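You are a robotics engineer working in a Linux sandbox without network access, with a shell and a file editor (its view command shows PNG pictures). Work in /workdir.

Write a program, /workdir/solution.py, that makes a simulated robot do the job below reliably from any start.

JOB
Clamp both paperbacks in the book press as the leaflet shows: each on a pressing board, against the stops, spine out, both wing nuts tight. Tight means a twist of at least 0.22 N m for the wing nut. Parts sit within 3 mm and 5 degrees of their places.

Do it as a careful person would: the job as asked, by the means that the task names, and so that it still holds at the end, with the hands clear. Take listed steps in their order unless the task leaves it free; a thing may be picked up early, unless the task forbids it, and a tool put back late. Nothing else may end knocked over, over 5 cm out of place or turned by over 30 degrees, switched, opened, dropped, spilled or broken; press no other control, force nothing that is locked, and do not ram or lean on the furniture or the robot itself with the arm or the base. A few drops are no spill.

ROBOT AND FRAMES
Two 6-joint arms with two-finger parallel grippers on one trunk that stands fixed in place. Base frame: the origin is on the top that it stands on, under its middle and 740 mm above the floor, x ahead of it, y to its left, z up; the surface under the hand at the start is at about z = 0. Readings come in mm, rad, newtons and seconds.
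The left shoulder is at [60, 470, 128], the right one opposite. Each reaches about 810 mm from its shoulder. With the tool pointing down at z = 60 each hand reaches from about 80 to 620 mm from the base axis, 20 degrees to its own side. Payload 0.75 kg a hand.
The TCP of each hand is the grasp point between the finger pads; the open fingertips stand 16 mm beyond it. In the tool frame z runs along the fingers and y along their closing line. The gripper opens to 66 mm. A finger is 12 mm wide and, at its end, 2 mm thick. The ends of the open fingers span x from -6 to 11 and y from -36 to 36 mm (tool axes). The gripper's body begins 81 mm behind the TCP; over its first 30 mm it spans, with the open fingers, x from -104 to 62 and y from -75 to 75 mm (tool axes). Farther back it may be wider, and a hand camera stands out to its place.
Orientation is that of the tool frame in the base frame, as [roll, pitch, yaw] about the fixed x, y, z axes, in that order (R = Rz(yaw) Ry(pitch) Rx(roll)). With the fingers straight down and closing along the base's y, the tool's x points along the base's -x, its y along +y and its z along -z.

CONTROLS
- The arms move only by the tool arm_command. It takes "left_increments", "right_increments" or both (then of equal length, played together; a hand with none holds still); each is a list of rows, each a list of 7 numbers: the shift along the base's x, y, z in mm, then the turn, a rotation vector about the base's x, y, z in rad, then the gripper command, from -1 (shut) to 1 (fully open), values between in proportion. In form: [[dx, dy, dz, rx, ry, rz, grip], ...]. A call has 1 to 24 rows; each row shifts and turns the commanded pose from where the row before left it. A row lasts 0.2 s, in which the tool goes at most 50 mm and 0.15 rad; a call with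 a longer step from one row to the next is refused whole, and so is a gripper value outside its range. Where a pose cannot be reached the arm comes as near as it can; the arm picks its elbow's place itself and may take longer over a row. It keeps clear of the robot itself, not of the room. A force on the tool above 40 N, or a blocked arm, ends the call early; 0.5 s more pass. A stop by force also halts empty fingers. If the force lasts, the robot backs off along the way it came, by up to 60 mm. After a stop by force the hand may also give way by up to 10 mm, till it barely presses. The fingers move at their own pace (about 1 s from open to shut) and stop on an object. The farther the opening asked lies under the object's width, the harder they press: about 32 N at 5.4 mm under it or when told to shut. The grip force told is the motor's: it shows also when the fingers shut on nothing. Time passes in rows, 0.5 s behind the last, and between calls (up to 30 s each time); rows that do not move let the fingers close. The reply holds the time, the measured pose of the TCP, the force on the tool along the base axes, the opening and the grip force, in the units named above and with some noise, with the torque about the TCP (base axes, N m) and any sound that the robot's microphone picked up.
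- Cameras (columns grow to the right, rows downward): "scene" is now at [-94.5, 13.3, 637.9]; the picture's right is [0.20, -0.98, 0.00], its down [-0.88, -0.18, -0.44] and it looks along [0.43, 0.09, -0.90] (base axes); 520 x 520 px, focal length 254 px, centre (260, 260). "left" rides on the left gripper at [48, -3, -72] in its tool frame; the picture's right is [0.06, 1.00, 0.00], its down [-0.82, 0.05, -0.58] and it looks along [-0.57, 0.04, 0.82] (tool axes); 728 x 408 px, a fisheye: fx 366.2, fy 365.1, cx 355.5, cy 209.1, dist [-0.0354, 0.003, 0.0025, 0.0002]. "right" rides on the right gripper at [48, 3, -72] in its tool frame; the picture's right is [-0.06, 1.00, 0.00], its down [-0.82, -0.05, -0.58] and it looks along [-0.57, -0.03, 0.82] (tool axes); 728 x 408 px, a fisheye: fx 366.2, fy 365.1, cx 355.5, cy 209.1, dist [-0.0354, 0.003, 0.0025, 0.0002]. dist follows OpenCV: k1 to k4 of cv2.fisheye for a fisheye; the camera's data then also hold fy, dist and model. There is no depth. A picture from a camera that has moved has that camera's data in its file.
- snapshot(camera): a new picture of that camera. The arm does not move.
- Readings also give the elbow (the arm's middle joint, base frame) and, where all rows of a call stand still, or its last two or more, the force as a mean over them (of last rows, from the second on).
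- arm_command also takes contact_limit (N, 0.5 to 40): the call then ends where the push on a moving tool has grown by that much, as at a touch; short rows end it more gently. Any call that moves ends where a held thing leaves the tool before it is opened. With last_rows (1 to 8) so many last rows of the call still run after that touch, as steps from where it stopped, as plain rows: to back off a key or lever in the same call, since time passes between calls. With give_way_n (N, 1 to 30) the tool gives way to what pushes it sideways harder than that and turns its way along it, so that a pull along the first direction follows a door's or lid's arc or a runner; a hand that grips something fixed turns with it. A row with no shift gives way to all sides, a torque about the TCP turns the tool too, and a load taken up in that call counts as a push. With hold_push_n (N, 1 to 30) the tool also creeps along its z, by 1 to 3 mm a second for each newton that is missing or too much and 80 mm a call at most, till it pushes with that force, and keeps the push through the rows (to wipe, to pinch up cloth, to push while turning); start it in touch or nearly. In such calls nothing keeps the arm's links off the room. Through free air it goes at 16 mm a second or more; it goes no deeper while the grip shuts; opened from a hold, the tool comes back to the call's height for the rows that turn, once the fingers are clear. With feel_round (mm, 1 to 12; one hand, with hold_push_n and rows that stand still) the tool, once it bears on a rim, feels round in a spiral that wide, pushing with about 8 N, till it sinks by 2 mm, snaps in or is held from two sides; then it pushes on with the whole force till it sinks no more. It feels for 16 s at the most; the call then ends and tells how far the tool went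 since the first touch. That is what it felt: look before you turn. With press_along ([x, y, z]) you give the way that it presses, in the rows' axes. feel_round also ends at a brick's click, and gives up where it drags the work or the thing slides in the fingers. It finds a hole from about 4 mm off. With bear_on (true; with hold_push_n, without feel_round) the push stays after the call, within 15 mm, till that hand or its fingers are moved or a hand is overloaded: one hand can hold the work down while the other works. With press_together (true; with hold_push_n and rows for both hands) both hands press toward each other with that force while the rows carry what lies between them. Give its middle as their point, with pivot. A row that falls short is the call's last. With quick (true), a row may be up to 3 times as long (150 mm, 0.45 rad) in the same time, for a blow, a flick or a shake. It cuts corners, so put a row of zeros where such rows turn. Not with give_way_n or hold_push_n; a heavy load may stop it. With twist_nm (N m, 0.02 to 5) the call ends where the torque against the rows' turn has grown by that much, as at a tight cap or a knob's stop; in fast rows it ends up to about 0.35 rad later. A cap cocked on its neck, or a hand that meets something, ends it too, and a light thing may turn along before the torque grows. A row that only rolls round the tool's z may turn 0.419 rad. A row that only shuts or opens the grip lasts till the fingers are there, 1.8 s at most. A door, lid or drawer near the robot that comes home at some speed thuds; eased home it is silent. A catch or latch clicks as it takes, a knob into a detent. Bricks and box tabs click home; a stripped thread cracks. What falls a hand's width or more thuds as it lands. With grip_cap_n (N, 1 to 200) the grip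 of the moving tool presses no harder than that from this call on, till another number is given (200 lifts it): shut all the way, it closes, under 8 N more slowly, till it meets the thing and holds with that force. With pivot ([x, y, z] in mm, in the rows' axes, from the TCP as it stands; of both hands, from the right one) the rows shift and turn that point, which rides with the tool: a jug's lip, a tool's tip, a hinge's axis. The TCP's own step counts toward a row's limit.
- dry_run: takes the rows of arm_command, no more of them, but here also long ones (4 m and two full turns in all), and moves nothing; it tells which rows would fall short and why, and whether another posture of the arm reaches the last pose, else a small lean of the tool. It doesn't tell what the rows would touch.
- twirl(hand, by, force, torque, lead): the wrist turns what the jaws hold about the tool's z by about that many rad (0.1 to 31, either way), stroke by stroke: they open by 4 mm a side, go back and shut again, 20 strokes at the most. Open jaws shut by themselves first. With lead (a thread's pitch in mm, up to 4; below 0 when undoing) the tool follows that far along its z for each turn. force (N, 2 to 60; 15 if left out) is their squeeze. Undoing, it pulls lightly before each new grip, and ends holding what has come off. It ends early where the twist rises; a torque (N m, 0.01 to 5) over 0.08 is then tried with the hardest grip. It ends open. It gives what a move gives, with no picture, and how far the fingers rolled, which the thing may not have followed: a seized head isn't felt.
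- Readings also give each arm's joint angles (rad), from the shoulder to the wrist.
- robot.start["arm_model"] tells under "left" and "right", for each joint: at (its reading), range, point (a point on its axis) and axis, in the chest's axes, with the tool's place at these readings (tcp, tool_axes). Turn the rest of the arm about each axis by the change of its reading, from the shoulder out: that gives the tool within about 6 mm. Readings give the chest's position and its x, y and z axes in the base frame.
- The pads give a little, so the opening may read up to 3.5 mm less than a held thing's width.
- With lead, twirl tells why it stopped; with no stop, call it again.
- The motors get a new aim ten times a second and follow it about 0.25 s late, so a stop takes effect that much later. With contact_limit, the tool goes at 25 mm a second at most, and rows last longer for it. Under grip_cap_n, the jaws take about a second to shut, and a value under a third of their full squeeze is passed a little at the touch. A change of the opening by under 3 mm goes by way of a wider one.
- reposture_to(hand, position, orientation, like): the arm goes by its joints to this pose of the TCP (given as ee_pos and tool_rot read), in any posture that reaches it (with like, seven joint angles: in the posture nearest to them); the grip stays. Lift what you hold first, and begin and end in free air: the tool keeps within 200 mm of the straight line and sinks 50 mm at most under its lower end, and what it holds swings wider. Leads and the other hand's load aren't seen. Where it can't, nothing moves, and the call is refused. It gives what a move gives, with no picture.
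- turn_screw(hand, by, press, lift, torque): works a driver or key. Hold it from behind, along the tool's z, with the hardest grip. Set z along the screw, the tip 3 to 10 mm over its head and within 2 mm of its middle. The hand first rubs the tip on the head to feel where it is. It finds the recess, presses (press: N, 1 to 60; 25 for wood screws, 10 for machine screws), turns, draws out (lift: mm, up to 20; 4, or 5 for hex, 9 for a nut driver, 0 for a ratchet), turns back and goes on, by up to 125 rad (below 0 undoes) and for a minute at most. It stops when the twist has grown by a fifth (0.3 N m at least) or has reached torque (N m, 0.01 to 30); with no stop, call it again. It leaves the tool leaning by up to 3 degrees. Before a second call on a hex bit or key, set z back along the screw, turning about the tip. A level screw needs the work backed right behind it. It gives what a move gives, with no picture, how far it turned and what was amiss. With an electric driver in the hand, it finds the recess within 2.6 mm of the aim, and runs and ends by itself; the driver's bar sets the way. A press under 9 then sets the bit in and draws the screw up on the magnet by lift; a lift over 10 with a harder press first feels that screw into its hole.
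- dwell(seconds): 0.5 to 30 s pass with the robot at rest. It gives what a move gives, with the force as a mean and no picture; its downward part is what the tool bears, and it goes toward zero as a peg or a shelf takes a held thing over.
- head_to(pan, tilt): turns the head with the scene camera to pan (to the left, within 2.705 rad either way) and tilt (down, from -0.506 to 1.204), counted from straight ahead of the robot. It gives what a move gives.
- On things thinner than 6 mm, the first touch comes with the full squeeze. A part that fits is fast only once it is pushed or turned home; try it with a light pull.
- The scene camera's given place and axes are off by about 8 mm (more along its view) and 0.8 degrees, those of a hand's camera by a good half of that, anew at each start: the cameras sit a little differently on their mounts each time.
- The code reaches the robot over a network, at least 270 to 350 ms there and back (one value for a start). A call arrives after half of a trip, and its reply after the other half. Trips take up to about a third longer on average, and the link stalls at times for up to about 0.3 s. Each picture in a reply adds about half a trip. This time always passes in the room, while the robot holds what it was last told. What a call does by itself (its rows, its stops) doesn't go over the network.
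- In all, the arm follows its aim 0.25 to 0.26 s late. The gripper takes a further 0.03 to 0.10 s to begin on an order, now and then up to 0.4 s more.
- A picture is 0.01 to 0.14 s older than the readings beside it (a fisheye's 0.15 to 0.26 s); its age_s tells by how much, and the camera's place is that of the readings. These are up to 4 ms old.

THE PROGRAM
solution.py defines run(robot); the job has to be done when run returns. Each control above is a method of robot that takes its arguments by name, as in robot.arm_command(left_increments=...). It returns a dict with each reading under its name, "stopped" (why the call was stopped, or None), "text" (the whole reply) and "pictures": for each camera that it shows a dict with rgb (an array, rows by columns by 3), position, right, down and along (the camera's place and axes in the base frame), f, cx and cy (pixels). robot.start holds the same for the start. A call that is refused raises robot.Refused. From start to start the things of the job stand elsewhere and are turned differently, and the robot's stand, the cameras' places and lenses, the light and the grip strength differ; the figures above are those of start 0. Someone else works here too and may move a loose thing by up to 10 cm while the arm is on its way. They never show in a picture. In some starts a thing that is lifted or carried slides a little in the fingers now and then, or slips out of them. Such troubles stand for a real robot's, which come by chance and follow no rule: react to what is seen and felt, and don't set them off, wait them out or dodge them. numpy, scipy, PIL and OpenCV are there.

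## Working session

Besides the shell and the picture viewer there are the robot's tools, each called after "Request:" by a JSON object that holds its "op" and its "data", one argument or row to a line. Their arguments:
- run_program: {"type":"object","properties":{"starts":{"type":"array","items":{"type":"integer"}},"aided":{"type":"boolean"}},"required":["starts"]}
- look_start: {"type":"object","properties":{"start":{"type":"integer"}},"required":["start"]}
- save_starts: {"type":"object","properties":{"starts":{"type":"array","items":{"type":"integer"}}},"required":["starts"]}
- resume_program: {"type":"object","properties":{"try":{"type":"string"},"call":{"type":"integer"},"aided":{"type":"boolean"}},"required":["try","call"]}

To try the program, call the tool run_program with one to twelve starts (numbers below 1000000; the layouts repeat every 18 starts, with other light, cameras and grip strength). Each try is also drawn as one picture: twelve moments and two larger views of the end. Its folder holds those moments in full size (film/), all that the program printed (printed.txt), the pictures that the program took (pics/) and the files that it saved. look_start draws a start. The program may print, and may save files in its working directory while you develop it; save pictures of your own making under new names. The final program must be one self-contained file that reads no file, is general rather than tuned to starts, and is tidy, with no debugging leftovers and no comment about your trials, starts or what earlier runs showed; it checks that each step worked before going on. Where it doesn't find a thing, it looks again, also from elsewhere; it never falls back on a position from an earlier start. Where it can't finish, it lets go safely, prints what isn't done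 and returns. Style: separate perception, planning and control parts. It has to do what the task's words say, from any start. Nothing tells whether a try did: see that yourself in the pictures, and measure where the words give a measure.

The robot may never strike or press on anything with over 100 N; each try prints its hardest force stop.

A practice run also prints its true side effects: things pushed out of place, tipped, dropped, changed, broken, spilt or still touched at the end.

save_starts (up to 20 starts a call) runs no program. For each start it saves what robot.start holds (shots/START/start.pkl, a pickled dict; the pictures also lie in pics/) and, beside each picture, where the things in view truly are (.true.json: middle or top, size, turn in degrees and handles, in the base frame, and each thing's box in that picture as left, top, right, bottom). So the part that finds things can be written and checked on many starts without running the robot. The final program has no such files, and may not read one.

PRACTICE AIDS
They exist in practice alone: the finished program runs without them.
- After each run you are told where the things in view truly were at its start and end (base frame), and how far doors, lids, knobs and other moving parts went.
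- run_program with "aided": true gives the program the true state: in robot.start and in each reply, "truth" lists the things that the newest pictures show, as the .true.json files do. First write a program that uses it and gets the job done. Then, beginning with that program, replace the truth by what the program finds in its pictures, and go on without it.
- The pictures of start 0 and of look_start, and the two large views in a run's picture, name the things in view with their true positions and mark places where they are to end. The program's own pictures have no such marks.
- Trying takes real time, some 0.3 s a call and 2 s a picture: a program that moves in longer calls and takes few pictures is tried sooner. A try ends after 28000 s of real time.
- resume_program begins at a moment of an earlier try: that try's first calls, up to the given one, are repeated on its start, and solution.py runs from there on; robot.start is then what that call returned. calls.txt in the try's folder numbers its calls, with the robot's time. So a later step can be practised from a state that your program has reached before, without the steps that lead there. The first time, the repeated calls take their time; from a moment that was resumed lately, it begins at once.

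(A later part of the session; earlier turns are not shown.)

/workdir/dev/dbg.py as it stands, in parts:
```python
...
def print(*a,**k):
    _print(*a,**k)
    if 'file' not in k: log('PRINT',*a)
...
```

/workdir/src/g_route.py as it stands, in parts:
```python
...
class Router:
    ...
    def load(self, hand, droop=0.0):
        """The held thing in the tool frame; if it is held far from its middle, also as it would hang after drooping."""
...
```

```bash
cd /workdir; grep -n 'STEP 1' runs/046_start106/log.txt; awk '/STEP 1/{f=1} f' runs/046_start106/log.txt | cut -c1-230 | head -110
```

```text
15:[ 28] STEP 1 fit_plate t 74.8 cpu 12
[ 28] STEP 1 fit_plate t 74.8 cpu 12
[ 28] SAVED step1 call 28
[ 28] PLAN pressing board places 0 0.0s ('left', 'grasp', [2], 'final', array([ 349.7,  147.7,   55.9,   -0.1,    0. , -100.4]))
[ 32]  see left pressing board OK (201 0.94 0.70) chi 7 d [-0.5 11.9 14.7  2.7  1.5 -0.4] at [398.4 451.5  23.7] yaw 78.8 up [ 0.4  0.1 57.3] 
[ 34]  see left pressing board OK (181 0.99 0.67) chi 2 d [-0.9  0.2  0.5  0.   0.  -0.2] at [398.4 450.9  24.1] yaw 78.8 up [ 0.4  0.1 57.3] 
[ 36]  see left pressing board OK (120 0.97 0.58) chi 2 d [-0.6 -0.5  0.2 -0.  -0.1  0. ] at [398.6 450.7  24.2] yaw 78.8 up [ 0.4  0.2 57.3] 
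[ 41]  see left pressing board OK (49 0.31 0.26) (132 0.92 0.68) chi 249 d [  2.   -0.  -22.   -0.1 -13.5   0.1] at [394.5 451.3  38. ] yaw 78.2 up [ -1.3 -12.8  55.8] held [  2.8  -0.1 -19.7  -0.4 -13.5   0. ]
[ 41] hold left at [412.5 536.7  62.8]  F [-0.9 -0.1 -9.4] T [ 0.15 -0.38  0.03] gap 39.8 24.1
[ 42]  see scene press OK (529 0.95 0.86) chi 3 d [ 3.8 -0.9 -0.6  0.1  0.2  0.1] at [350.3 145.7  66.4] yaw -100.5 up [ 0.1  0.1 57.3] 
[ 47]  see left pressing board OK (131 0.14 0.00) (126 0.98 0.77) chi 19764 d [  1.8   0.1 -25.9   0.2 -16.   -0. ] at [318.  199.6 248.6] yaw -100.8 up [ 3.1 15.8 55. ] held [ 11.7  -0.2 -44.   -0.2 -29.5   0.1]
[ 47]  see left press OK (120 0.88 0.80) chi 5 d [-0.   1.1 -2.2  0.4  0.2  0.1] at [350.  146.5  66.4] yaw -100.5 up [ 0.   0.1 57.3] 
[ 47] hold left at [301.  113.4 281.9]  F [-11.3  19.6 -15.6] T [-0.5  -0.09 -0.08] gap 39.8 23.6
[ 47]    in press pressing board [-45.7 -41.8 246.5  -0.4 -16.3  -0.3] holes [221.2 271.7]
[ 50]  see left pressing board OK (128 0.48 0.16) (127 1.00 0.69) chi 716 d [-0.3  0.1 -4.9 -0.1 -3.1 -0. ] at [276.5 161.  157.6] yaw -100.7 up [ 0.3  3.3 57.2] held [ 14.1  -0.2 -48.3  -0.3 -32.6   0. ]
[ 50]  see left press OK (174 0.89 0.64) chi 2 d [ 0.1  0.7  0.6  0.4 -0.2 -0.2] at [350.2 146.6  66.4] yaw -100.6 up [ 0.   0.1 57.3] 
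[ 50] hold left at [259.   68.5 167.7]  F [-7.9 23.3 -8.2] T [-0.48  0.03 -0.09] gap 39.8 24.3
[ 50]    in press pressing board [ -0.2 -75.3 153.    0.   -3.2  -0.1] holes [148.1 158. ]
[ 53]  see left pressing board OK (127 0.99 0.66) chi 4 d [ 0.1 -0.  -0.3  0.  -0.3 -0. ] at [326.2 193.8 193.7] yaw -100.5 up [ 0.3  0.  57.3] held [ 14.2  -0.3 -48.4  -0.3 -32.7   0.1]
[ 53]  see left press OK (167 0.83 0.77) chi 1 d [ 0.5 -0.2 -0.3  0.1  0.  -0.1] at [350.2 146.7  66.4] yaw -100.6 up [ 0.1  0.1 57.3] 
[ 53] hold left at [309.3 101.3 199. ]  F [-12.   23.2 -10. ] T [-0.49 -0.09 -0.11] gap 39.8 23.4
[ 53]    in press pressing board [-42.2 -32.3 189.7  -0.3   0.    0.2] holes [189.7 189.6]
[ 55]  see left pressing board OK (127 1.00 0.70) chi 3 d [ 0.1 -0.  -0.2 -0.1 -0.2  0. ] at [347.7 160.3 158.2] yaw -101.1 up [-0.6  0.8 57.3] held [ 14.3  -0.3 -48.5  -0.4 -32.7   0.1]
[ 55]  see left press OK (141 0.90 0.81) chi 7 d [ 0.9  1.7  0.8  0.  -0.  -0.5] at [350.7 146.3  66.4] yaw -100.6 up [ 0.1  0.1 57.3] 
[ 55] hold left at [329.1  68.2 163.4]  F [-14.6  30.4 -11.6] T [-1.22 -0.51 -0.39] gap 39.8 23.9
[ 55]    in press pressing board [-13.5  -6.5 153.1   0.7  -0.6  -0.1] holes [152.2 154. ]
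[ 62] STOPPED arm_command stopped in row 4 (left hand): the force on the tool passed its limit at 40 N (the readings are from after the stop); the commanded pose is now the measured one
[ 62] PRINT Trouble: the left hand was stopped in row 4 (left hand): the force on the tool passed its limit at 40 N (the readings are from after the stop); the commanded pose is now the measured one.
[ 62] CLEAR left at [105.7 318.4  33. ]  F [-2.8  0.6 -3.7] T [-0.43 -0.25 -0.23] gap 49.0 22.3
[ 65]  see left pressing board FAIL (125 0.19 0.09) (120 0.29 0.07) chi 3 d [-0.1 -0.7 -1.9  0.3 -0.9 -0.1] at [239.6 296.8  80.2] yaw -118.8 up [19.  13.9 52.2] held [ 14.3  -0.3 -48.5  -0.4 -32.8   0.1]
[ 65]  see left press FAIL (37 1.00 0.11) chi 2 d [-0.   1.3  1.2  0.1 -0.1  0.1] at [350.7 146.3  66.4] yaw -100.6 up [ 0.1  0.1 57.3] 
[ 66] STOPPED arm_command stopped in row 20 (left hand): the held thing left the tool; the commanded pose is now the measured one
[ 66] CLEAR right at [ 259.8 -496.9  303.8]  F [ 0.3 -0.4  1. ] T [ 0.02 -0.02 -0.01] gap 66.2 0.0
[ 72]  see scene press OK (529 0.94 0.86) chi 0 d [-0.1  0.5 -1.   0.1  0.1  0.1] at [350.7 146.3  66.4] yaw -100.6 up [ 0.1  0.1 57.3] 
[ 72]  see scene pressing board OK (252 0.50 0.03) (217 0.97 0.88) chi 1891 d [-39.1 -40.9   7.5  -1.2  -0.9 -21.9] at [255.3 525.1  26.7] yaw -122.9 up [ 0.2  0.1 57.3] 
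[ 72]  see scene green paperback OK (165 0.93 0.50) chi 0 d [-0.   0.1 -0.  -0.1 -0.1 -0. ] at [417.9 -77.5  61.4] yaw -180.0 up [  0.  -57.3   1. ] 
[ 72]  see scene pink paperback OK (134 0.99 0.64) chi 1 d [-4.3  3.1  1.3  0.3 -0.1  0.9] at [ 417.6 -131.6   60. ] yaw -179.5 up [  0.5 -57.3  -0.7] 
[ 72]  see scene platen OK (319 0.95 0.91) chi 0 d [-0.1 -0.5  1.   0.  -0.   0. ] at [ 276.9 -165.    38.7] yaw -90.0 up [-2.2  1.5 57.2] 
[ 72]  see scene wing nut OK (148 0.87 0.25) chi 0 d [-0.7 -0.1 -0.8 -1.  -0.4 -0.2] at [ 484.6 -234.9   26.9] yaw 147.9 up [ 0.1 -2.5 57.2] 
[ 72] SCAN [('press', [351, 146, 66], -101), ('press', [255, 525, 27], -123), ('green', [418, -77, 61], -180), ('pink ', [418, -132, 60], -179), ('plate', [277, -165, 39], -90), ('wing ', [485, -235, 27], 148), ('parts', [363, -16
[ 76]  see scene press OK (529 0.95 0.86) chi 0 d [-0.1  0.4 -0.7  0.1  0.1  0.1] at [350.7 146.2  66.4] yaw -100.6 up [ 0.1  0.1 57.3] 
[ 76]  see scene pressing board OK (70 0.96 0.75) chi 0 d [ 0.6 -0.   0.5 -0.1 -0.1  0. ] at [255.1 524.8  27.4] yaw -122.9 up [ 0.3  0.1 57.3] 
[ 76]  see scene green paperback OK (165 0.93 0.49) chi 0 d [ 0.1 -0.1 -0.1 -0.1 -0.  -0. ] at [417.5 -77.6  61.7] yaw 180.0 up [  0.  -57.3   1. ] 
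[ 76]  see scene pink paperback OK (134 0.99 0.63) chi 0 d [-2.   1.5  0.7  0.2 -0.   0.4] at [ 418.6 -132.2   59.2] yaw -179.5 up [  0.5 -57.3  -0.5] 
[ 76]  see scene platen OK (319 0.97 0.92) chi 0 d [-0.1 -0.3  0.5 -0.   0.  -0. ] at [ 276.3 -164.9   39.5] yaw -90.1 up [-2.2  1.6 57.2] 
[ 76]  see scene wing nut OK (148 0.83 0.19) chi 0 d [-0.8 -0.2 -0.8 -0.9 -0.3 -0.2] at [ 484.8 -235.4   26.5] yaw 147.8 up [ 0.  -3.  57.2] 
[ 76] SCAN [('press', [351, 146, 66], -101), ('press', [255, 525, 27], -123), ('green', [418, -78, 62], 180), ('pink ', [419, -132, 59], -179), ('plate', [276, -165, 40], -90), ('wing ', [485, -235, 26], 148), ('parts', [363, -163
[ 76] PLAN pressing board places 0 0.1s ('left', 'grasp', [], 'final', array([160.,  30.,   8.,   0.,   0.,  60.]))
[ 79] STOPPED arm_command stopped in row 9 (left hand): the force on the tool passed its limit at 43 N (the readings are from after the stop); the commanded pose is now the measured one
[ 79] PRINT Trouble: the left hand was stopped in row 9 (left hand): the force on the tool passed its limit at 43 N (the readings are from after the stop); the commanded pose is now the measured one.
[ 79] CLEAR left at [325.5 539.1  47. ]  F [11.4  3.6 -0.1] T [ 0.31 -0.23  0.23] gap 0.1 17.7
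[ 82] STOPPED arm_command stopped in row 3 (left hand): the force on the tool passed its limit at 47 N (the readings are from after the stop); the commanded pose is now the measured one
[ 82] CLEAR right at [ 259.8 -496.9  303.7]  F [-0.2 -0.9  0.3] T [0.01 0.   0.01] gap 66.2 0.0
[ 84] STOPPED arm_command stopped in row 3 (left hand): the force on the tool passed its limit at 51 N (the readings are from after the stop); the commanded pose is now the measured one
[ 84] PRINT Trouble: the left hand was stopped in row 3 (left hand): the force on the tool passed its limit at 51 N (the readings are from after the stop); the commanded pose is now the measured one.
[ 84] CLEAR left at [304.5 596.2  40.2]  F [3.  9.5 2.3] T [-0.16  0.23 -0.37] gap 13.6 0.1
[ 86] STOPPED arm_command stopped in row 3 (left hand): the force on the tool passed its limit at 53 N (the readings are from after the stop); the commanded pose is now the measured one
[ 86] CLEAR right at [ 259.8 -496.9  303.7]  F [ 0.5 -0.4  1. ] T [-0.03  0.01  0.01] gap 66.2 0.2
[ 88] STOPPED arm_command stopped in row 3 (left hand): the force on the tool passed its limit at 44 N (the readings are from after the stop); the commanded pose is now the measured one
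[ 88] PRINT Trouble: the left hand was stopped in row 3 (left hand): the force on the tool passed its limit at 44 N (the readings are from after the stop); the commanded pose is now the measured one.
[ 88] CLEAR left at [260.4 651.5  29.9]  F [-1.   6.5  2.2] T [-0.1   0.18 -0.32] gap 13.9 0.0
[ 90] STOPPED arm_command stopped in row 3 (left hand): the force on the tool passed its limit at 48 N (the readings are from after the stop); the commanded pose is now the measured one
[ 90] CLEAR right at [ 259.8 -496.9  303.7]  F [ 0.6  0.3 -0.4] T [ 0.    0.03 -0.05] gap 66.2 0.0
[ 92] STOPPED arm_command stopped in row 3 (left hand): the force on the tool passed its limit at 49 N (the readings are from after the stop); the commanded pose is now the measured one
[ 92] PRINT Trouble: the left hand was stopped in row 3 (left hand): the force on the tool passed its limit at 49 N (the readings are from after the stop); the commanded pose is now the measured one.
[ 92] CLEAR left at [195.4 705.6  23.3]  F [-0.1 12.5  5.7] T [-0.08  0.18 -0.22] gap 14.3 0.1
[ 95] STOPPED arm_command stopped in row 3 (left hand): the force on the tool passed its limit at 57 N (the readings are from after the stop); the commanded pose is now the measured one
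[ 95] CLEAR right at [ 259.8 -496.9  303.7]  F [-0.6  0.2  0.1] T [ 0.01 -0.03 -0.03] gap 66.2 0.1
[ 98] STOPPED arm_command stopped in row 3 (left hand): the force on the tool passed its limit at 57 N (the readings are from after the stop); the commanded pose is now the measured one
[ 98] PRINT Trouble: the left hand was stopped in row 3 (left hand): the force on the tool passed its limit at 57 N (the readings are from after the stop); the commanded pose is now the measured one.
[ 98] CLEAR left at [200.4 712.6  23.4]  F [ -1.2 -11.4   0.9] T [0.33 0.08 0.05] gap 14.2 0.0
[101] STOPPED arm_command stopped in row 4 (left hand): the force on the tool passed its limit at 61 N (the readings are from after the stop); the commanded pose is now the measured one
[101] CLEAR right at [ 259.8 -496.9  303.7]  F [0.2 0.3 0.2] T [-0.02  0.01 -0.04] gap 66.2 0.1
[104] STOPPED arm_command stopped in row 3 (left hand): the force on the tool passed its limit at 51 N (the readings are from after the stop); the commanded pose is now the measured one
[104] PRINT Trouble: the left hand was stopped in row 3 (left hand): the force on the tool passed its limit at 51 N (the readings are from after the stop); the commanded pose is now the measured one.
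[104] CLEAR left at [221.9 723.7  23.4]  F [ -2.4 -11.   -0.2] T [ 0.25 -0.01  0.17] gap 14.5 0.1
[107] STOPPED arm_command stopped in row 4 (left hand): the force on the tool passed its limit at 59 N (the readings are from after the stop); the commanded pose is now the measured one
[107] CLEAR right at [ 259.8 -496.9  303.7]  F [-0.1  0.6 -0.6] T [ 0.03  0.01 -0.04] gap 66.2 0.1
[108] NOROUTE left 0.26 [269.9 498.3 300. ]
[108] NOROUTE left 0.00 [269.9 498.3 300. ]
[108] PRINT Trouble: the left hand has no free way.
[108] CLEAR left at [222.8 731.1  22.5]  F [ 0.1 -5.7  0.6] T [ 0.36 -0.03  0.22] gap 14.0 0.2
[111] STOPPED arm_command stopped in row 4 (left hand): the force on the tool passed its limit at 64 N (the readings are from after the stop); the commanded pose is now the measured one
[111] CLEAR right at [ 259.8 -496.9  303.7]  F [ 0.5  0.  -0.1] T [-0.05 -0.01 -0.04] gap 66.2 0.0
[112] STEP 2 park t 268.6 cpu 25
[112] SAVED step2 call 112
[112] NOROUTE left 0.26 [269.9 498.3 300. ]
[112] NOROUTE left 0.00 [269.9 498.3 300. ]
[112] PRINT Trouble: the left hand has no free way.
[112] CLEAR left at [235.7 734.8  22.3]  F [ 0.8 -3.7 -0.5] T [ 0.4  -0.03  0.17] gap 13.7 0.0
[115] STOPPED arm_command stopped in row 5 (left hand): the force on the tool passed its limit at 62 N (the readings are from after the stop); the commanded pose is now the measured one
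[115] CLEAR right at [ 259.8 -496.9  303.7]  F [-0.2  0.3 -0.6] T [-0.05 -0.01  0.01] gap 66.2 0.1
[116] NOROUTE left 0.26 [269.9 498.3 300. ]
[116] NOROUTE left 0.00 [269.9 498.3 300. ]
[116] PRINT Trouble: the left hand has no free way.
[116] CLEAR left at [251.3 735.2  21.5]  F [ 2.8 -2.9  0. ] T [ 0.32 -0.04  0.25] gap 14.0 0.1
[119] STOPPED arm_command stopped in row 5 (left hand): the force on the tool passed its limit at 54 N (the readings are from after the stop); the commanded pose is now the measured one
[119] CLEAR right at [ 259.8 -496.9  303.7]  F [ 0.2 -0.2  0.6] T [-0.01 -0.03  0.  ] gap 66.2 0.0
[122] STOPPED arm_command stopped in row 9 (left hand): the force on the tool passed its limit at 40 N (the readings are from after the stop); the commanded pose is now the measured one
[122] PRINT Trouble: the left hand was stopped in row 9 (left hand): the force on the tool passed its limit at 40 N (the readings are from after the stop); the commanded pose is now the measured one.
[122] CLEAR left at [384.7 644.4  21.2]  F [ 0.5 -1.4  0.9] T [ 0.14 -0.12  0.13] gap 11.6 0.1
[125] STOPPED arm_command stopped in row 6 (left hand): the force on the tool passed its limit at 40 N (the readings are from after the stop); the commanded pose is now the measured one
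[125] CLEAR right at [ 259.8 -496.9  303.7]  F [ 0.7 -0.4  0.8] T [ 0.   -0.03 -0.03] gap 66.2 0.1
[128] STOPPED arm_command stopped in row 3 (left hand): the force on the tool passed its limit at 47 N (the readings are from after the stop); the commanded pose is now the measured one
[128] PRINT Trouble: the left hand was stopped in row 3 (left hand): the force on the tool passed its limit at 47 N (the readings are from after the stop); the commanded pose is now the measured one.
[128] CLEAR left at [353.7 714.5  17.9]  F [-1.1  0.9  0.9] T [-0.2  -0.04 -0.26] gap 13.5 0.0
[131] STOPPED arm_command stopped in row 3 (left hand): the force on the tool passed its limit at 51 N (the readings are from after the stop); the commanded pose is now the measured one
[131] CLEAR right at [ 259.8 -496.9  303.7]  F [-0.8 -0.1 -0.1] T [-0.01 -0.03  0.02] gap 66.2 0.0
[133] STOPPED arm_command stopped in row 3 (left hand): the force on the tool passed its limit at 41 N (the readings are from after the stop); the commanded pose is now the measured one
[133] PRINT Trouble: the left hand was stopped in row 3 (left hand): the force on the tool passed its limit at 41 N (the readings are from after the stop); the commanded pose is now the measured one.
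[133] CLEAR left at [355.1 762.9  15.7]  F [-3.3  0.5  2.7] T [-1.17  0.04 -0.37] gap 13.2 0.1
```

```bash
cd /workdir; grep -E 'STEP|TURN|PRINT' runs/046_start107/log.txt | cut -c1-330 | tail -48
```

```text
[437] TURN 1 right lean 20 limit None False level 126.3 off [-0.8 -0.7 16. ] 187:0.09 165:-0.03
[445] TURN 1 right lean 20 limit None False level 125.8 off [-0.7  0.  14.8] 224:0.06 202:-0.04
[453] TURN 1 right lean 20 limit None False level 125.2 off [ 1.  -0.5 13.4] 228:0.09 205:-0.03
[461] TURN 1 right lean 20 limit None False level 124.7 off [ 0.1  1.  15. ] 231:0.15 209:-0.01
[470] TURN 1 right lean 20 limit None False level 124.3 off [ 0.4 -0.6 13.9] 232:0.02 210:-0.10
[479] TURN 1 left lean 20 limit None False level 124.0 off [ 0.1  0.8 15. ] 232:0.17 209:-0.08
[488] TURN 1 left lean 20 limit None False level 122.8 off [ 0.4 -0.5 13.9] 232:0.05 209:0.01
[488] STEP 8 tighten t 1146.9 cpu 82
[511] TURN 1 left lean 20 limit 0.24 False level 122.3 off [-0.9 -0.  15.1] 41:0.09 53:0.09 65:0.08 77:0.11 89:0.12 101:0.08 113:0.03 125:0.03 137:0.03 149:0.08 161:0.04 173:0.03 185:0.12 197:0.05 209:0.06 221:0.03 233:0.05 211:-0.10
[533] TURN 0 left lean 0 limit 0.24 False level 122.2 off [ 0.2  0.6 12.2] 42:0.02 54:0.08 66:0.05 78:0.05 90:0.10 102:0.09 114:0.11 126:0.08 138:0.12 150:0.08 162:0.10 174:0.12 186:0.08 198:0.01 210:0.08 222:0.09 200:-0.05
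[556] TURN 1 left lean 20 limit 0.24 False level 122.0 off [-0.3  0.6 14. ] 42:0.03 54:0.10 66:0.04 78:0.07 90:0.05 102:0.04 114:0.09 126:0.08 138:0.11 149:0.05 162:0.10 173:0.08 186:0.08 198:0.15 210:0.03 187:-0.03
[578] TURN 0 left lean 0 limit 0.24 False level 121.6 off [ 0.8 -0.5 12.1] 42:0.02 54:0.08 66:0.06 78:0.08 90:0.06 102:0.09 114:0.06 126:0.10 138:0.09 150:0.05 162:0.07 174:0.08 186:0.09 198:0.10 210:0.08 222:0.09 200:-0.06
[602] TURN 1 left lean 20 limit 0.24 False level 121.8 off [ 0.7 -1.1 10.5] 42:-0.01 54:0.06 66:0.12 78:0.06 89:0.13 102:0.06 114:0.10 126:0.07 138:0.13 149:0.07 161:0.16 174:0.07 186:0.11 198:0.09 210:0.05 222:0.12 199:-0.04
[631] TURN 1 right lean 20 limit 0.24 False level 121.1 off [-1.4  0.4 13.7] 42:0.03 54:0.12 66:0.07 78:0.08 90:0.09 102:0.09 114:0.15 126:0.12 138:0.16 150:0.17 153:0.20 156:0.24 159:0.19 162:0.15 174:0.17 177:0.01 189:0.03 201:0.08 213:0.05 225:0.05 237:0.09 215:-0.04
[653] TURN 0 left lean 0 limit 0.24 False level 121.0 off [-1.   0.1 12.4] 42:0.08 54:0.07 66:0.06 78:0.05 90:0.08 102:0.07 114:0.10 125:0.08 138:0.08 149:0.06 162:0.06 174:0.05 186:0.09 198:0.08 209:0.08 221:0.07 199:0.00
[679] TURN 1 right lean 20 limit 0.24 False level 120.5 off [ 0.9 -0.9 15.3] 42:0.02 54:0.08 66:0.12 78:0.09 90:0.09 102:0.08 114:0.15 126:0.18 129:0.10 141:0.14 153:0.15 165:0.17 177:0.07 189:0.05 201:0.07 213:0.10 225:0.11 237:0.11 215:-0.10
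[699] TURN 0 left lean 0 limit 0.24 True level 120.6 off [ 0.6 -1.2 10.8] 42:0.06 54:0.07 66:0.01 78:0.07 89:0.05 101:0.08 114:0.09 125:0.10 137:0.12 149:0.19 152:0.13 164:0.19 167:0.25 159:0.04 148:-0.02
[718] TURN 1 right lean 20 limit 0.24 False level 120.4 off [ 0.1 -1.2 14. ] 42:0.07 54:0.06 66:0.05 78:0.15 90:0.12 102:0.13 113:0.17 125:0.15 137:0.19 140:0.25 119:-0.02
[733] TURN 1 right lean 20 limit 0.24 False level 120.0 off [-0.4  0.1 16. ] 41:0.10 54:0.04 65:0.13 77:0.14 89:0.11 101:0.17 113:0.16 125:0.14 137:0.25 115:-0.12
[751] TURN 1 right lean 20 limit 0.24 False level 119.4 off [-0.   0.6 16.8] 41:0.06 53:0.01 65:0.10 77:0.09 89:0.21 92:0.21 95:0.17 107:0.20 109:0.24 88:-0.01
[771] TURN 1 right lean 20 limit 0.24 False level 119.0 off [ 0.7 -0.4 13.3] 42:0.05 53:0.05 66:0.04 78:0.05 89:0.17 92:0.19 95:0.13 107:0.08 119:0.09 131:0.07 142:0.37 121:-0.06
[786] TURN 1 right lean 20 limit 0.24 False level 118.8 off [ 0.3  0.7 17.9] 41:0.06 53:0.12 65:0.04 77:0.10 89:0.13 101:0.26 79:0.01
[786] PRINT Trouble: a wing nut doesn't get tight.
[803] TURN 0 left lean 0 limit 0.24 True level 120.8 off [ 0.2 -0.5  9.4] 42:0.07 53:0.19 56:0.41 34:-0.03
[827] TURN 1 right lean 20 limit 0.24 False level 118.5 off [-0.7  0.2 13.5] 41:0.02 53:0.04 65:0.10 77:0.12 89:0.14 100:0.15 113:0.20 116:0.22 118:0.14 131:0.24 134:0.15 146:0.06 158:0.03 170:0.08 148:-0.05
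[855] TURN 1 right lean 20 limit 0.24 False level 119.7 off [-0.6 -0.2  9.5] 42:0.02 54:0.04 65:0.06 78:0.16 90:0.15 101:0.21 104:0.19 107:0.11 120:0.07 131:0.05 143:0.04 155:0.05 167:0.01 145:-0.03
[883] TURN 1 left lean 20 limit 0.24 False level 119.1 off [-0.3  1.  11.5] 42:0.14 54:-0.02 66:0.04 78:0.04 90:0.04 102:0.03 114:0.07 126:0.09 138:0.05 150:0.05 162:0.05 174:-0.01 186:0.05 198:0.07 210:0.05 222:0.07 234:0.02 212:-0.00
[897] TURN 1 left lean 20 limit 0.24 False level 118.8 off [-1.1 -0.2 12.4] 41:0.05 53:0.09 65:-0.02 77:0.03 89:0.22 91:0.23 95:0.27 80:0.04 70:-0.17
[912] TURN 1 left lean 24 limit 0.24 True level 118.8 off [-0.9 -1.3 10.4] 42:0.04 54:0.02 66:-0.03 78:0.08 90:0.13 101:0.24 79:0.01
[930] TURN 0 left lean 0 limit 0.48 True level 122.0 off [-0.9  0.7 10.5] 42:0.05 47:-0.01 52:0.05 56:0.19 57:0.38 57:0.35 59:0.38 60:0.38 61:0.46 62:0.49 41:-0.03
[997] TURN 1 left lean 24 limit 0.48 False level 118.2 off [-0.4 -0.8 11.9] 42:0.08 46:0.03 51:0.05 56:0.06 61:0.01 66:0.00 71:0.00 75:0.01 80:0.06 85:0.06 89:0.11 94:0.14 98:0.25 100:0.24 101:0.23 102:0.29 103:0.29 104:0.24 106:0.24 107:0.16 112:0.18 113:0.22 114:0.18 115:0.23 117:0.21 118:0.29 119:0.23 120:0.14 125:0.13 130:0.
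[1061] TURN 1 left lean 24 limit 0.48 False level 117.2 off [ 1.1 -1.6 13. ] 41:0.12 46:0.12 51:0.15 55:0.21 57:0.07 62:0.10 66:0.08 71:0.08 76:0.22 77:0.17 78:0.10 83:0.23 84:0.23 85:0.20 86:0.20 87:0.24 89:0.26 90:0.18 91:0.20 92:0.18 93:0.19 95:0.20 96:0.16 101:0.19 102:0.18 103:0.22 104:0.26 106:0.19 107:0.22 109:0.17 113:0.
[1061] PRINT Trouble: no hand can turn the wing nut.
[1083] TURN 0 right lean 32 limit 0.24 False level 121.1 off [-0.6 -0.  15.8] 41:0.02 53:0.15 65:0.17 76:0.20 80:0.10 92:0.17 103:0.20 106:0.36 84:0.08
[1095] TURN 0 left lean 0 limit 0.24 True level 120.4 off [ 0.2 -1.   9.8] 42:0.02 53:0.16 64:0.63 43:-0.06
[1095] PRINT Trouble: no hand can turn the wing nut.
[1112] TURN 0 left lean 0 limit 0.24 True level 120.0 off [ 0.3 -0.1 12.2] 41:0.05 53:0.23 55:0.54 34:-0.06
[1112] PRINT Trouble: no hand can turn the wing nut.
[1126] TURN 0 left lean 0 limit 0.24 True level 119.9 off [ 0.6  1.2 11.7] 42:0.02 52:0.39 31:-0.01
[1126] PRINT Trouble: no hand can turn the wing nut.
[1142] TURN 0 left lean 0 limit 0.24 True level 119.7 off [-0.2 -0.1  9.6] 42:0.05 53:0.23 55:0.63 34:-0.04
[1142] PRINT Trouble: no hand can turn the wing nut.
[1159] TURN 0 left lean 0 limit 0.24 True level 119.8 off [ 1.1  0.1 11.2] 41:0.02 52:0.38 40:-0.01 29:-0.04
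[1159] PRINT Trouble: no hand can turn the wing nut.
[1177] TURN 0 left lean 0 limit 0.24 True level 119.9 off [-0.7 -0.  10.3] 42:0.09 53:0.21 55:0.60 35:-0.03
[1177] PRINT Trouble: no hand can turn the wing nut.
[1184] STEP 9 park t 2455.5 cpu 146
[1184] PRINT Not done: tighten the wing nuts.
```

View /workdir/runs/046_start106/film.png

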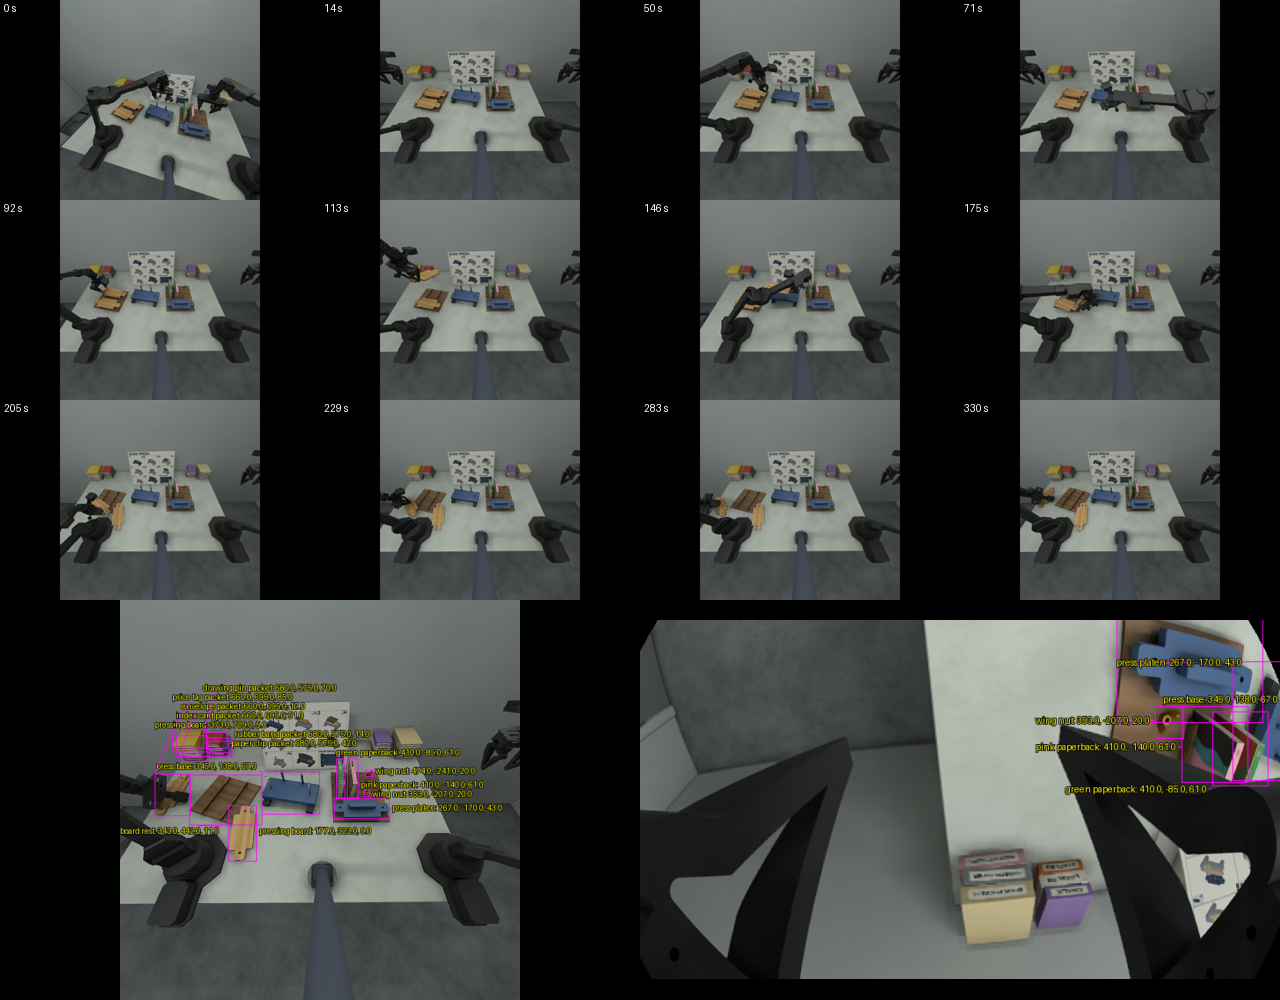

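```bash
cd /workdir; python - <<'EOF'
import pickle,numpy as np
np.set_printoptions(suppress=True,precision=2,linewidth=200)
f=open('runs/046_start106/drive.pkl','rb');D=[]
while True:
    try: D.append(pickle.load(f))
    except EOFError: break
for d in D:
    if 44<d['n']<84 and d['hand']=='left': print(d['n'],'goal',d['goal'],'q',d['q'],'sag',d['sag'],d['tool'][:3,3].round())
import glob
mx=np.zeros(6);mn5=9
for p in glob.glob('runs/046_*/drive.pkl'):
    if '106' in p: continue
    f=open(p,'rb');D=[]
    while True:
        try: D.append(pickle.load(f))
        except EOFError: break
    print(p[5:17],'max sag',1000*np.abs([d['sag'] for d in D]).max(0),'min q5 %.2f'%min(d['q'][4] for d in D),'max miss',np.abs([d['q']-d['goal'] for d in D]).max(0))
EOF
sed -n '55,66p' runs/046_start106/calls.txt | cut -c1-200
```

```text
46 goal [-1.02  0.43  0.79  0.06  2.09 -2.34] q [-1.02  0.43  0.79  0.05  2.09 -2.33] sag [-0.   -0.02 -0.    0.   -0.   -0.01] [292. 112. 283.]
49 goal [-1.2   0.64  0.88  0.17  2.05 -2.52] q [-1.2   0.64  0.89  0.17  2.04 -2.52] sag [-0.   -0.01 -0.01  0.    0.01 -0.01] [249.  69. 168.]
52 goal [-1.1   0.64  0.8   0.27  2.13 -2.35] q [-1.1   0.64  0.8   0.27  2.14 -2.35] sag [ 0.   -0.02 -0.01  0.   -0.   -0.01] [300. 101. 197.]
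54 goal [-1.1   1.04  0.2   0.34  2.33 -2.25] q [-1.09  0.86  0.51  0.3   2.18 -2.31] sag [ 0.    0.16 -0.32  0.05  0.14  0.06] [322.  67. 163.]
56 goal [-1.09  0.71  0.79  0.27  2.06 -2.37] q [-1.09  0.81  0.6   0.3   2.17 -2.32] sag [ 0.    0.05 -0.13  0.02  0.03  0.01] [318.  76. 163.]
57 goal [-1.1   1.05  0.2   0.34  2.31 -2.25] q [-1.1   0.88  0.55  0.3   2.15 -2.33] sag [-0.    0.22 -0.47  0.06  0.19  0.09] [323.  65. 143.]
58 goal [-1.1   1.05  0.2   0.34  2.31 -2.25] q [-1.1   0.77  0.75  0.26  2.04 -2.36] sag [-0.    0.51 -1.02  0.13  0.46  0.2 ] [316.  73. 142.]
59 goal [-1.1   1.05  0.2   0.34  2.31 -2.25] q [-1.1   0.56  1.26  0.16  1.78 -2.45] sag [-0.    1.   -2.08  0.3   0.98  0.4 ] [276. 118. 101.]
61 goal [-1.1   1.05  0.2   0.33  2.31 -2.25] q [-1.1  -0.02  2.29 -0.09  1.2  -2.42] sag [-0.    2.07 -4.16  0.72  2.09  0.57] [147. 267.  47.]
62 goal [-1.1   1.06  0.2   0.33  2.3  -2.26] q [-1.09 -0.27  2.6  -0.27  1.04 -2.19] sag [-0.    2.07 -4.16  0.72  2.09  0.57] [ 92. 311.  37.]
64 goal [-1.09 -0.35  2.55 -0.26  1.15 -2.21] q [-1.09 -0.04  2.   -0.04  1.41 -2.1 ] sag [-0.    1.76 -3.61  0.5   1.84  0.46] [183. 217. 123.]
66 goal [-1.09 -0.03  1.16 -0.03  2.23 -2.03] q [-1.09 -0.49  2.39 -0.24  1.44 -1.98] sag [-0.    1.76 -3.61  0.5   1.84  0.46] [ 92. 309. 132.]
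70 goal [ 0.16 -0.47  1.78 -0.12  1.83  0.15] q [ 0.16 -0.69  2.23 -0.06  1.22  0.26] sag [-0.01  1.98 -4.06  0.44  2.06  0.35] [288. 497. 223.]
73 goal [ 0.16 -0.59  1.7  -0.06  1.64  0.28] q [ 0.15 -1.07  2.75 -0.22  1.06  0.41] sag [ 0.01  2.47 -5.1   0.6   2.63  0.22] [206. 454. 113.]
74 goal [ 0.16 -0.47  1.78 -0.12  1.83  0.15] q [ 0.16 -1.11  2.87 -0.28  1.02  0.43] sag [ 0.01  3.11 -6.2   0.76  3.44 -0.06] [189. 444.  76.]
78 goal [-1.37  0.43  0.92 -0.4   1.45  0.71] q [ 0.82 -0.32  2.48 -0.55  1.05  1.6 ] sag [-2.18  3.86 -7.76  0.92  3.85 -0.96] [271. 563.  87.]
79 goal [-1.17  0.28  1.89 -0.12  0.97  0.92] q [ 0.57 -0.12  2.43 -0.68  0.84  1.62] sag [-2.18  3.86 -7.76  0.92  3.85 -0.96] [335. 535.  57.]
82 goal [ 0.64 -0.22  2.39 -0.63  0.98  1.59] q [ 0.68 -0.1   2.42 -0.7   0.87  1.85] sag [-2.18  3.86 -7.76  0.92  3.85 -0.96] [327. 561.  55.]
046_start105 max sag [14.14 49.11 39.82 19.59 27.48 19.33] min q5 0.59 max miss [0.01 0.05 0.02 0.02 0.02 0.02]
046_start102 max sag [11.73 50.69 74.45 25.42 35.2  20.3 ] min q5 0.66 max miss [0.01 0.04 0.04 0.02 0.03 0.02]
046_start109 max sag [ 8.38 47.42 19.5  16.79 14.73 23.5 ] min q5 0.25 max miss [0.01 0.03 0.02 0.03 0.02 0.04]
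046_start104 max sag [22.38 58.94 24.61 37.93 22.72 25.35] min q5 0.44 max miss [0.02 0.04 0.02 0.02 0.03 0.02]
046_start113 max sag [12.22 52.46 44.08 23.81 33.04 32.99] min q5 0.47 max miss [0.66 0.04 0.29 0.02 0.28 2.73]
046_start108 max sag [17.08 50.44 16.33 18.69 18.3  22.83] min q5 0.39 max miss [0.02 0.04 0.02 0.02 0.02 0.02]
046_start107 max sag [17.97 66.44 50.92 25.53 40.1  21.68] min q5 0.47 max miss [0.02 0.04 0.04 0.03 0.04 0.03]
046_start112 max sag [12.96 46.44 38.24 23.45 23.63 34.62] min q5 0.50 max miss [0.53 0.23 0.1  0.03 0.13 3.25]
046_start110 max sag [12.25 52.48 29.42 16.82 13.25 14.13] min q5 0.84 max miss [0.02 0.03 0.02 0.02 0.02 0.02]
046_start103 max sag [ 9.24 52.69 26.01 20.14 19.09 18.6 ] min q5 0.88 max miss [0.01 0.03 0.03 0.01 0.02 0.02]
046_start111 max sag [18.7  52.69 64.82 27.15 33.56 31.55] min q5 0.58 max miss [0.02 0.04 0.05 0.03 0.03 0.02]
55 142.4 s snapshot
56 146.4 s arm_command
57 150.7 s arm_command
58 154.5 s arm_command
59 159.6 s arm_command
60 165.3 s arm_command
61 169.0 s arm_command
62 170.6 s arm_command
63 172.3 s arm_command
64 175.2 s arm_command
65 175.6 s snapshot
66 181.1 s arm_command
```

```bash
cd /workdir; ls runs/046_start107/ | grep ov_ | awk -F_ '$2>580 && $2<1070' | tr '\n' ' '; grep -E 'see left wing|see right wing| press OK' runs/046_start107/log.txt | awk -F'[][]' '$2>480' | grep ' press OK' | cut -c1-150 | awk 'NR%2==0' | head -20; cat dev/mont.py; grep -h TURN runs/0{25,27,28,31,34,46}_*/log.txt | grep -v 'lean [048] ' | grep 'limit 0' | wc -l;  grep -c 'TURN.*lean \(1[2-9]\|[23].\) limit 0' runs/0{24,25,27,28,31,34,46}_*/log.txt | grep -v ':0'
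```

```text
ov_0581_left.jpg ov_0607_right.jpg ov_0634_left.jpg ov_0658_right.jpg ov_0682_left.jpg ov_0705_right.jpg ov_0720_right.jpg ov_0736_right.jpg ov_0754_right.jpg ov_0774_right.jpg ov_0793_scene.jpg ov_0795_left.jpg ov_0807_right.jpg ov_0830_right.jpg ov_0834_right.jpg ov_0837_right.jpg ov_0860_left.jpg ov_0886_left.jpg ov_0900_left.jpg ov_0915_left.jpg ov_0933_left.jpg ov_0936_left.jpg ov_0939_left.jpg ov_1000_left.jpg ov_1069_scene.jpg [491]  see left press OK (59 0.75 0.89) chi 8 d [ 0.7  0.1 -1.1  0.3  0.1  0.5] at [355.6  16.3  65.8] yaw -9.8 up [ 0.4  0.1 57.3] 
[537]  see left press OK (54 0.83 0.90) chi 8 d [-0.   0.4 -0.7  0.1  0.2  0.5] at [355.5  16.3  65.8] yaw -9.8 up [ 0.4  0.  57.3] 
[581]  see left press OK (38 0.82 0.88) chi 8 d [-0.3  0.  -0.4  0.1  0.1  0.6] at [355.5  16.2  65.8] yaw -9.8 up [ 0.4  0.  57.3] 
[634]  see left press OK (131 0.93 0.62) chi 1 d [-0.   0.4 -0.2 -0.   0.1  0.2] at [355.6  16.3  65.8] yaw -9.8 up [ 0.5  0.  57.3] 
[682]  see left press OK (157 0.81 0.63) chi 0 d [ 0.1  0.3 -0.   0.   0.   0.2] at [355.7  16.3  65.8] yaw -9.8 up [ 0.5  0.  57.3] 
[736]  see right press OK (97 0.86 0.89) chi 9 d [-0.1 -0.4  0.6  0.2  0.2  0.8] at [355.9  16.6  65.8] yaw -9.8 up [ 0.5 -0.  57.3] 
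[793]  see scene press OK (341 0.87 0.77) chi 5 d [ 1.1  1.2  0.4 -0.5  0.4  0.1] at [356.2  16.8  65.8] yaw -9.7 up [ 0.5 -0.  57.3] 
[807]  see right press OK (155 0.78 0.32) chi 21 d [ 0.4 -0.9  0.3  0.2  0.4  1.1] at [356.4  16.8  65.8] yaw -9.7 up [ 0.5 -0.  57.3] 
[1071]  see right press OK (81 0.73 0.56) chi 2 d [-1.4 -1.3  0.2  0.5  0.1  0. ] at [368.8  18.8  66. ] yaw -10.7 up [ 0.6 -0.2 57.3] 
[1102]  see scene press OK (336 0.95 0.78) chi 2 d [-0.   0.5 -0.1 -0.1  0.1 -0.3] at [368.9  19.3  65.6] yaw -11.0 up [ 0.5 -0.1 57.3] 
[1119]  see scene press OK (336 0.94 0.79) chi 1 d [ 0.   0.4 -0.1 -0.1  0.1 -0.1] at [368.9  19.4  65.6] yaw -11.2 up [ 0.5 -0.1 57.3] 
[1133]  see scene press OK (336 0.95 0.79) chi 0 d [ 0.1  0.3 -0.1 -0.1  0.1 -0.1] at [368.8  19.5  65.7] yaw -11.3 up [ 0.5 -0.1 57.3] 
[1149]  see scene press OK (336 0.95 0.80) chi 0 d [ 0.1  0.3 -0.1 -0.1  0.1 -0. ] at [368.7  19.5  65.7] yaw -11.3 up [ 0.5 -0.  57.3] 
[1167]  see scene press OK (335 0.95 0.81) chi 0 d [ 0.1  0.2 -0.1 -0.1  0.  -0. ] at [368.7  19.5  65.6] yaw -11.3 up [ 0.5 -0.1 57.3] 
[1184]  see scene press OK (336 0.95 0.78) chi 0 d [ 0.1  0.3 -0.1 -0.1  0.1 -0. ] at [368.8  19.6  65.6] yaw -11.4 up [ 0.6 -0.1 57.3] 
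import sys,glob
from PIL import Image,ImageDraw
# usage: mont.py out cols scale rot files...
out,cols,sc,rot=sys.argv[1],int(sys.argv[2]),float(sys.argv[3]),int(sys.argv[4])
fs=sys.argv[5:]
ims=[]
for f in fs:
    im=Image.open(f).convert('RGB')
    if rot and im.size[0]!=im.size[1]: im=im.rotate(rot)
    im=im.resize((int(im.size[0]*sc),int(im.size[1]*sc)),Image.LANCZOS)
    ImageDraw.Draw(im).text((3,3),f.split('/')[-1],fill=(255,255,0))
    ims.append(im)
W=max(i.size[0] for i in ims);H=max(i.size[1] for i in ims)
M=Image.new('RGB',(W*cols,H*((len(ims)+cols-1)//cols)))
for k,i in enumerate(ims): M.paste(i,(W*(k%cols),H*(k//cols)))
M.save(out)
49
runs/027_start41/log.txt:7
runs/028_start59/log.txt:7
runs/031_start89/log.txt:11
runs/046_start107/log.txt:18
runs/046_start113/log.txt:6
```

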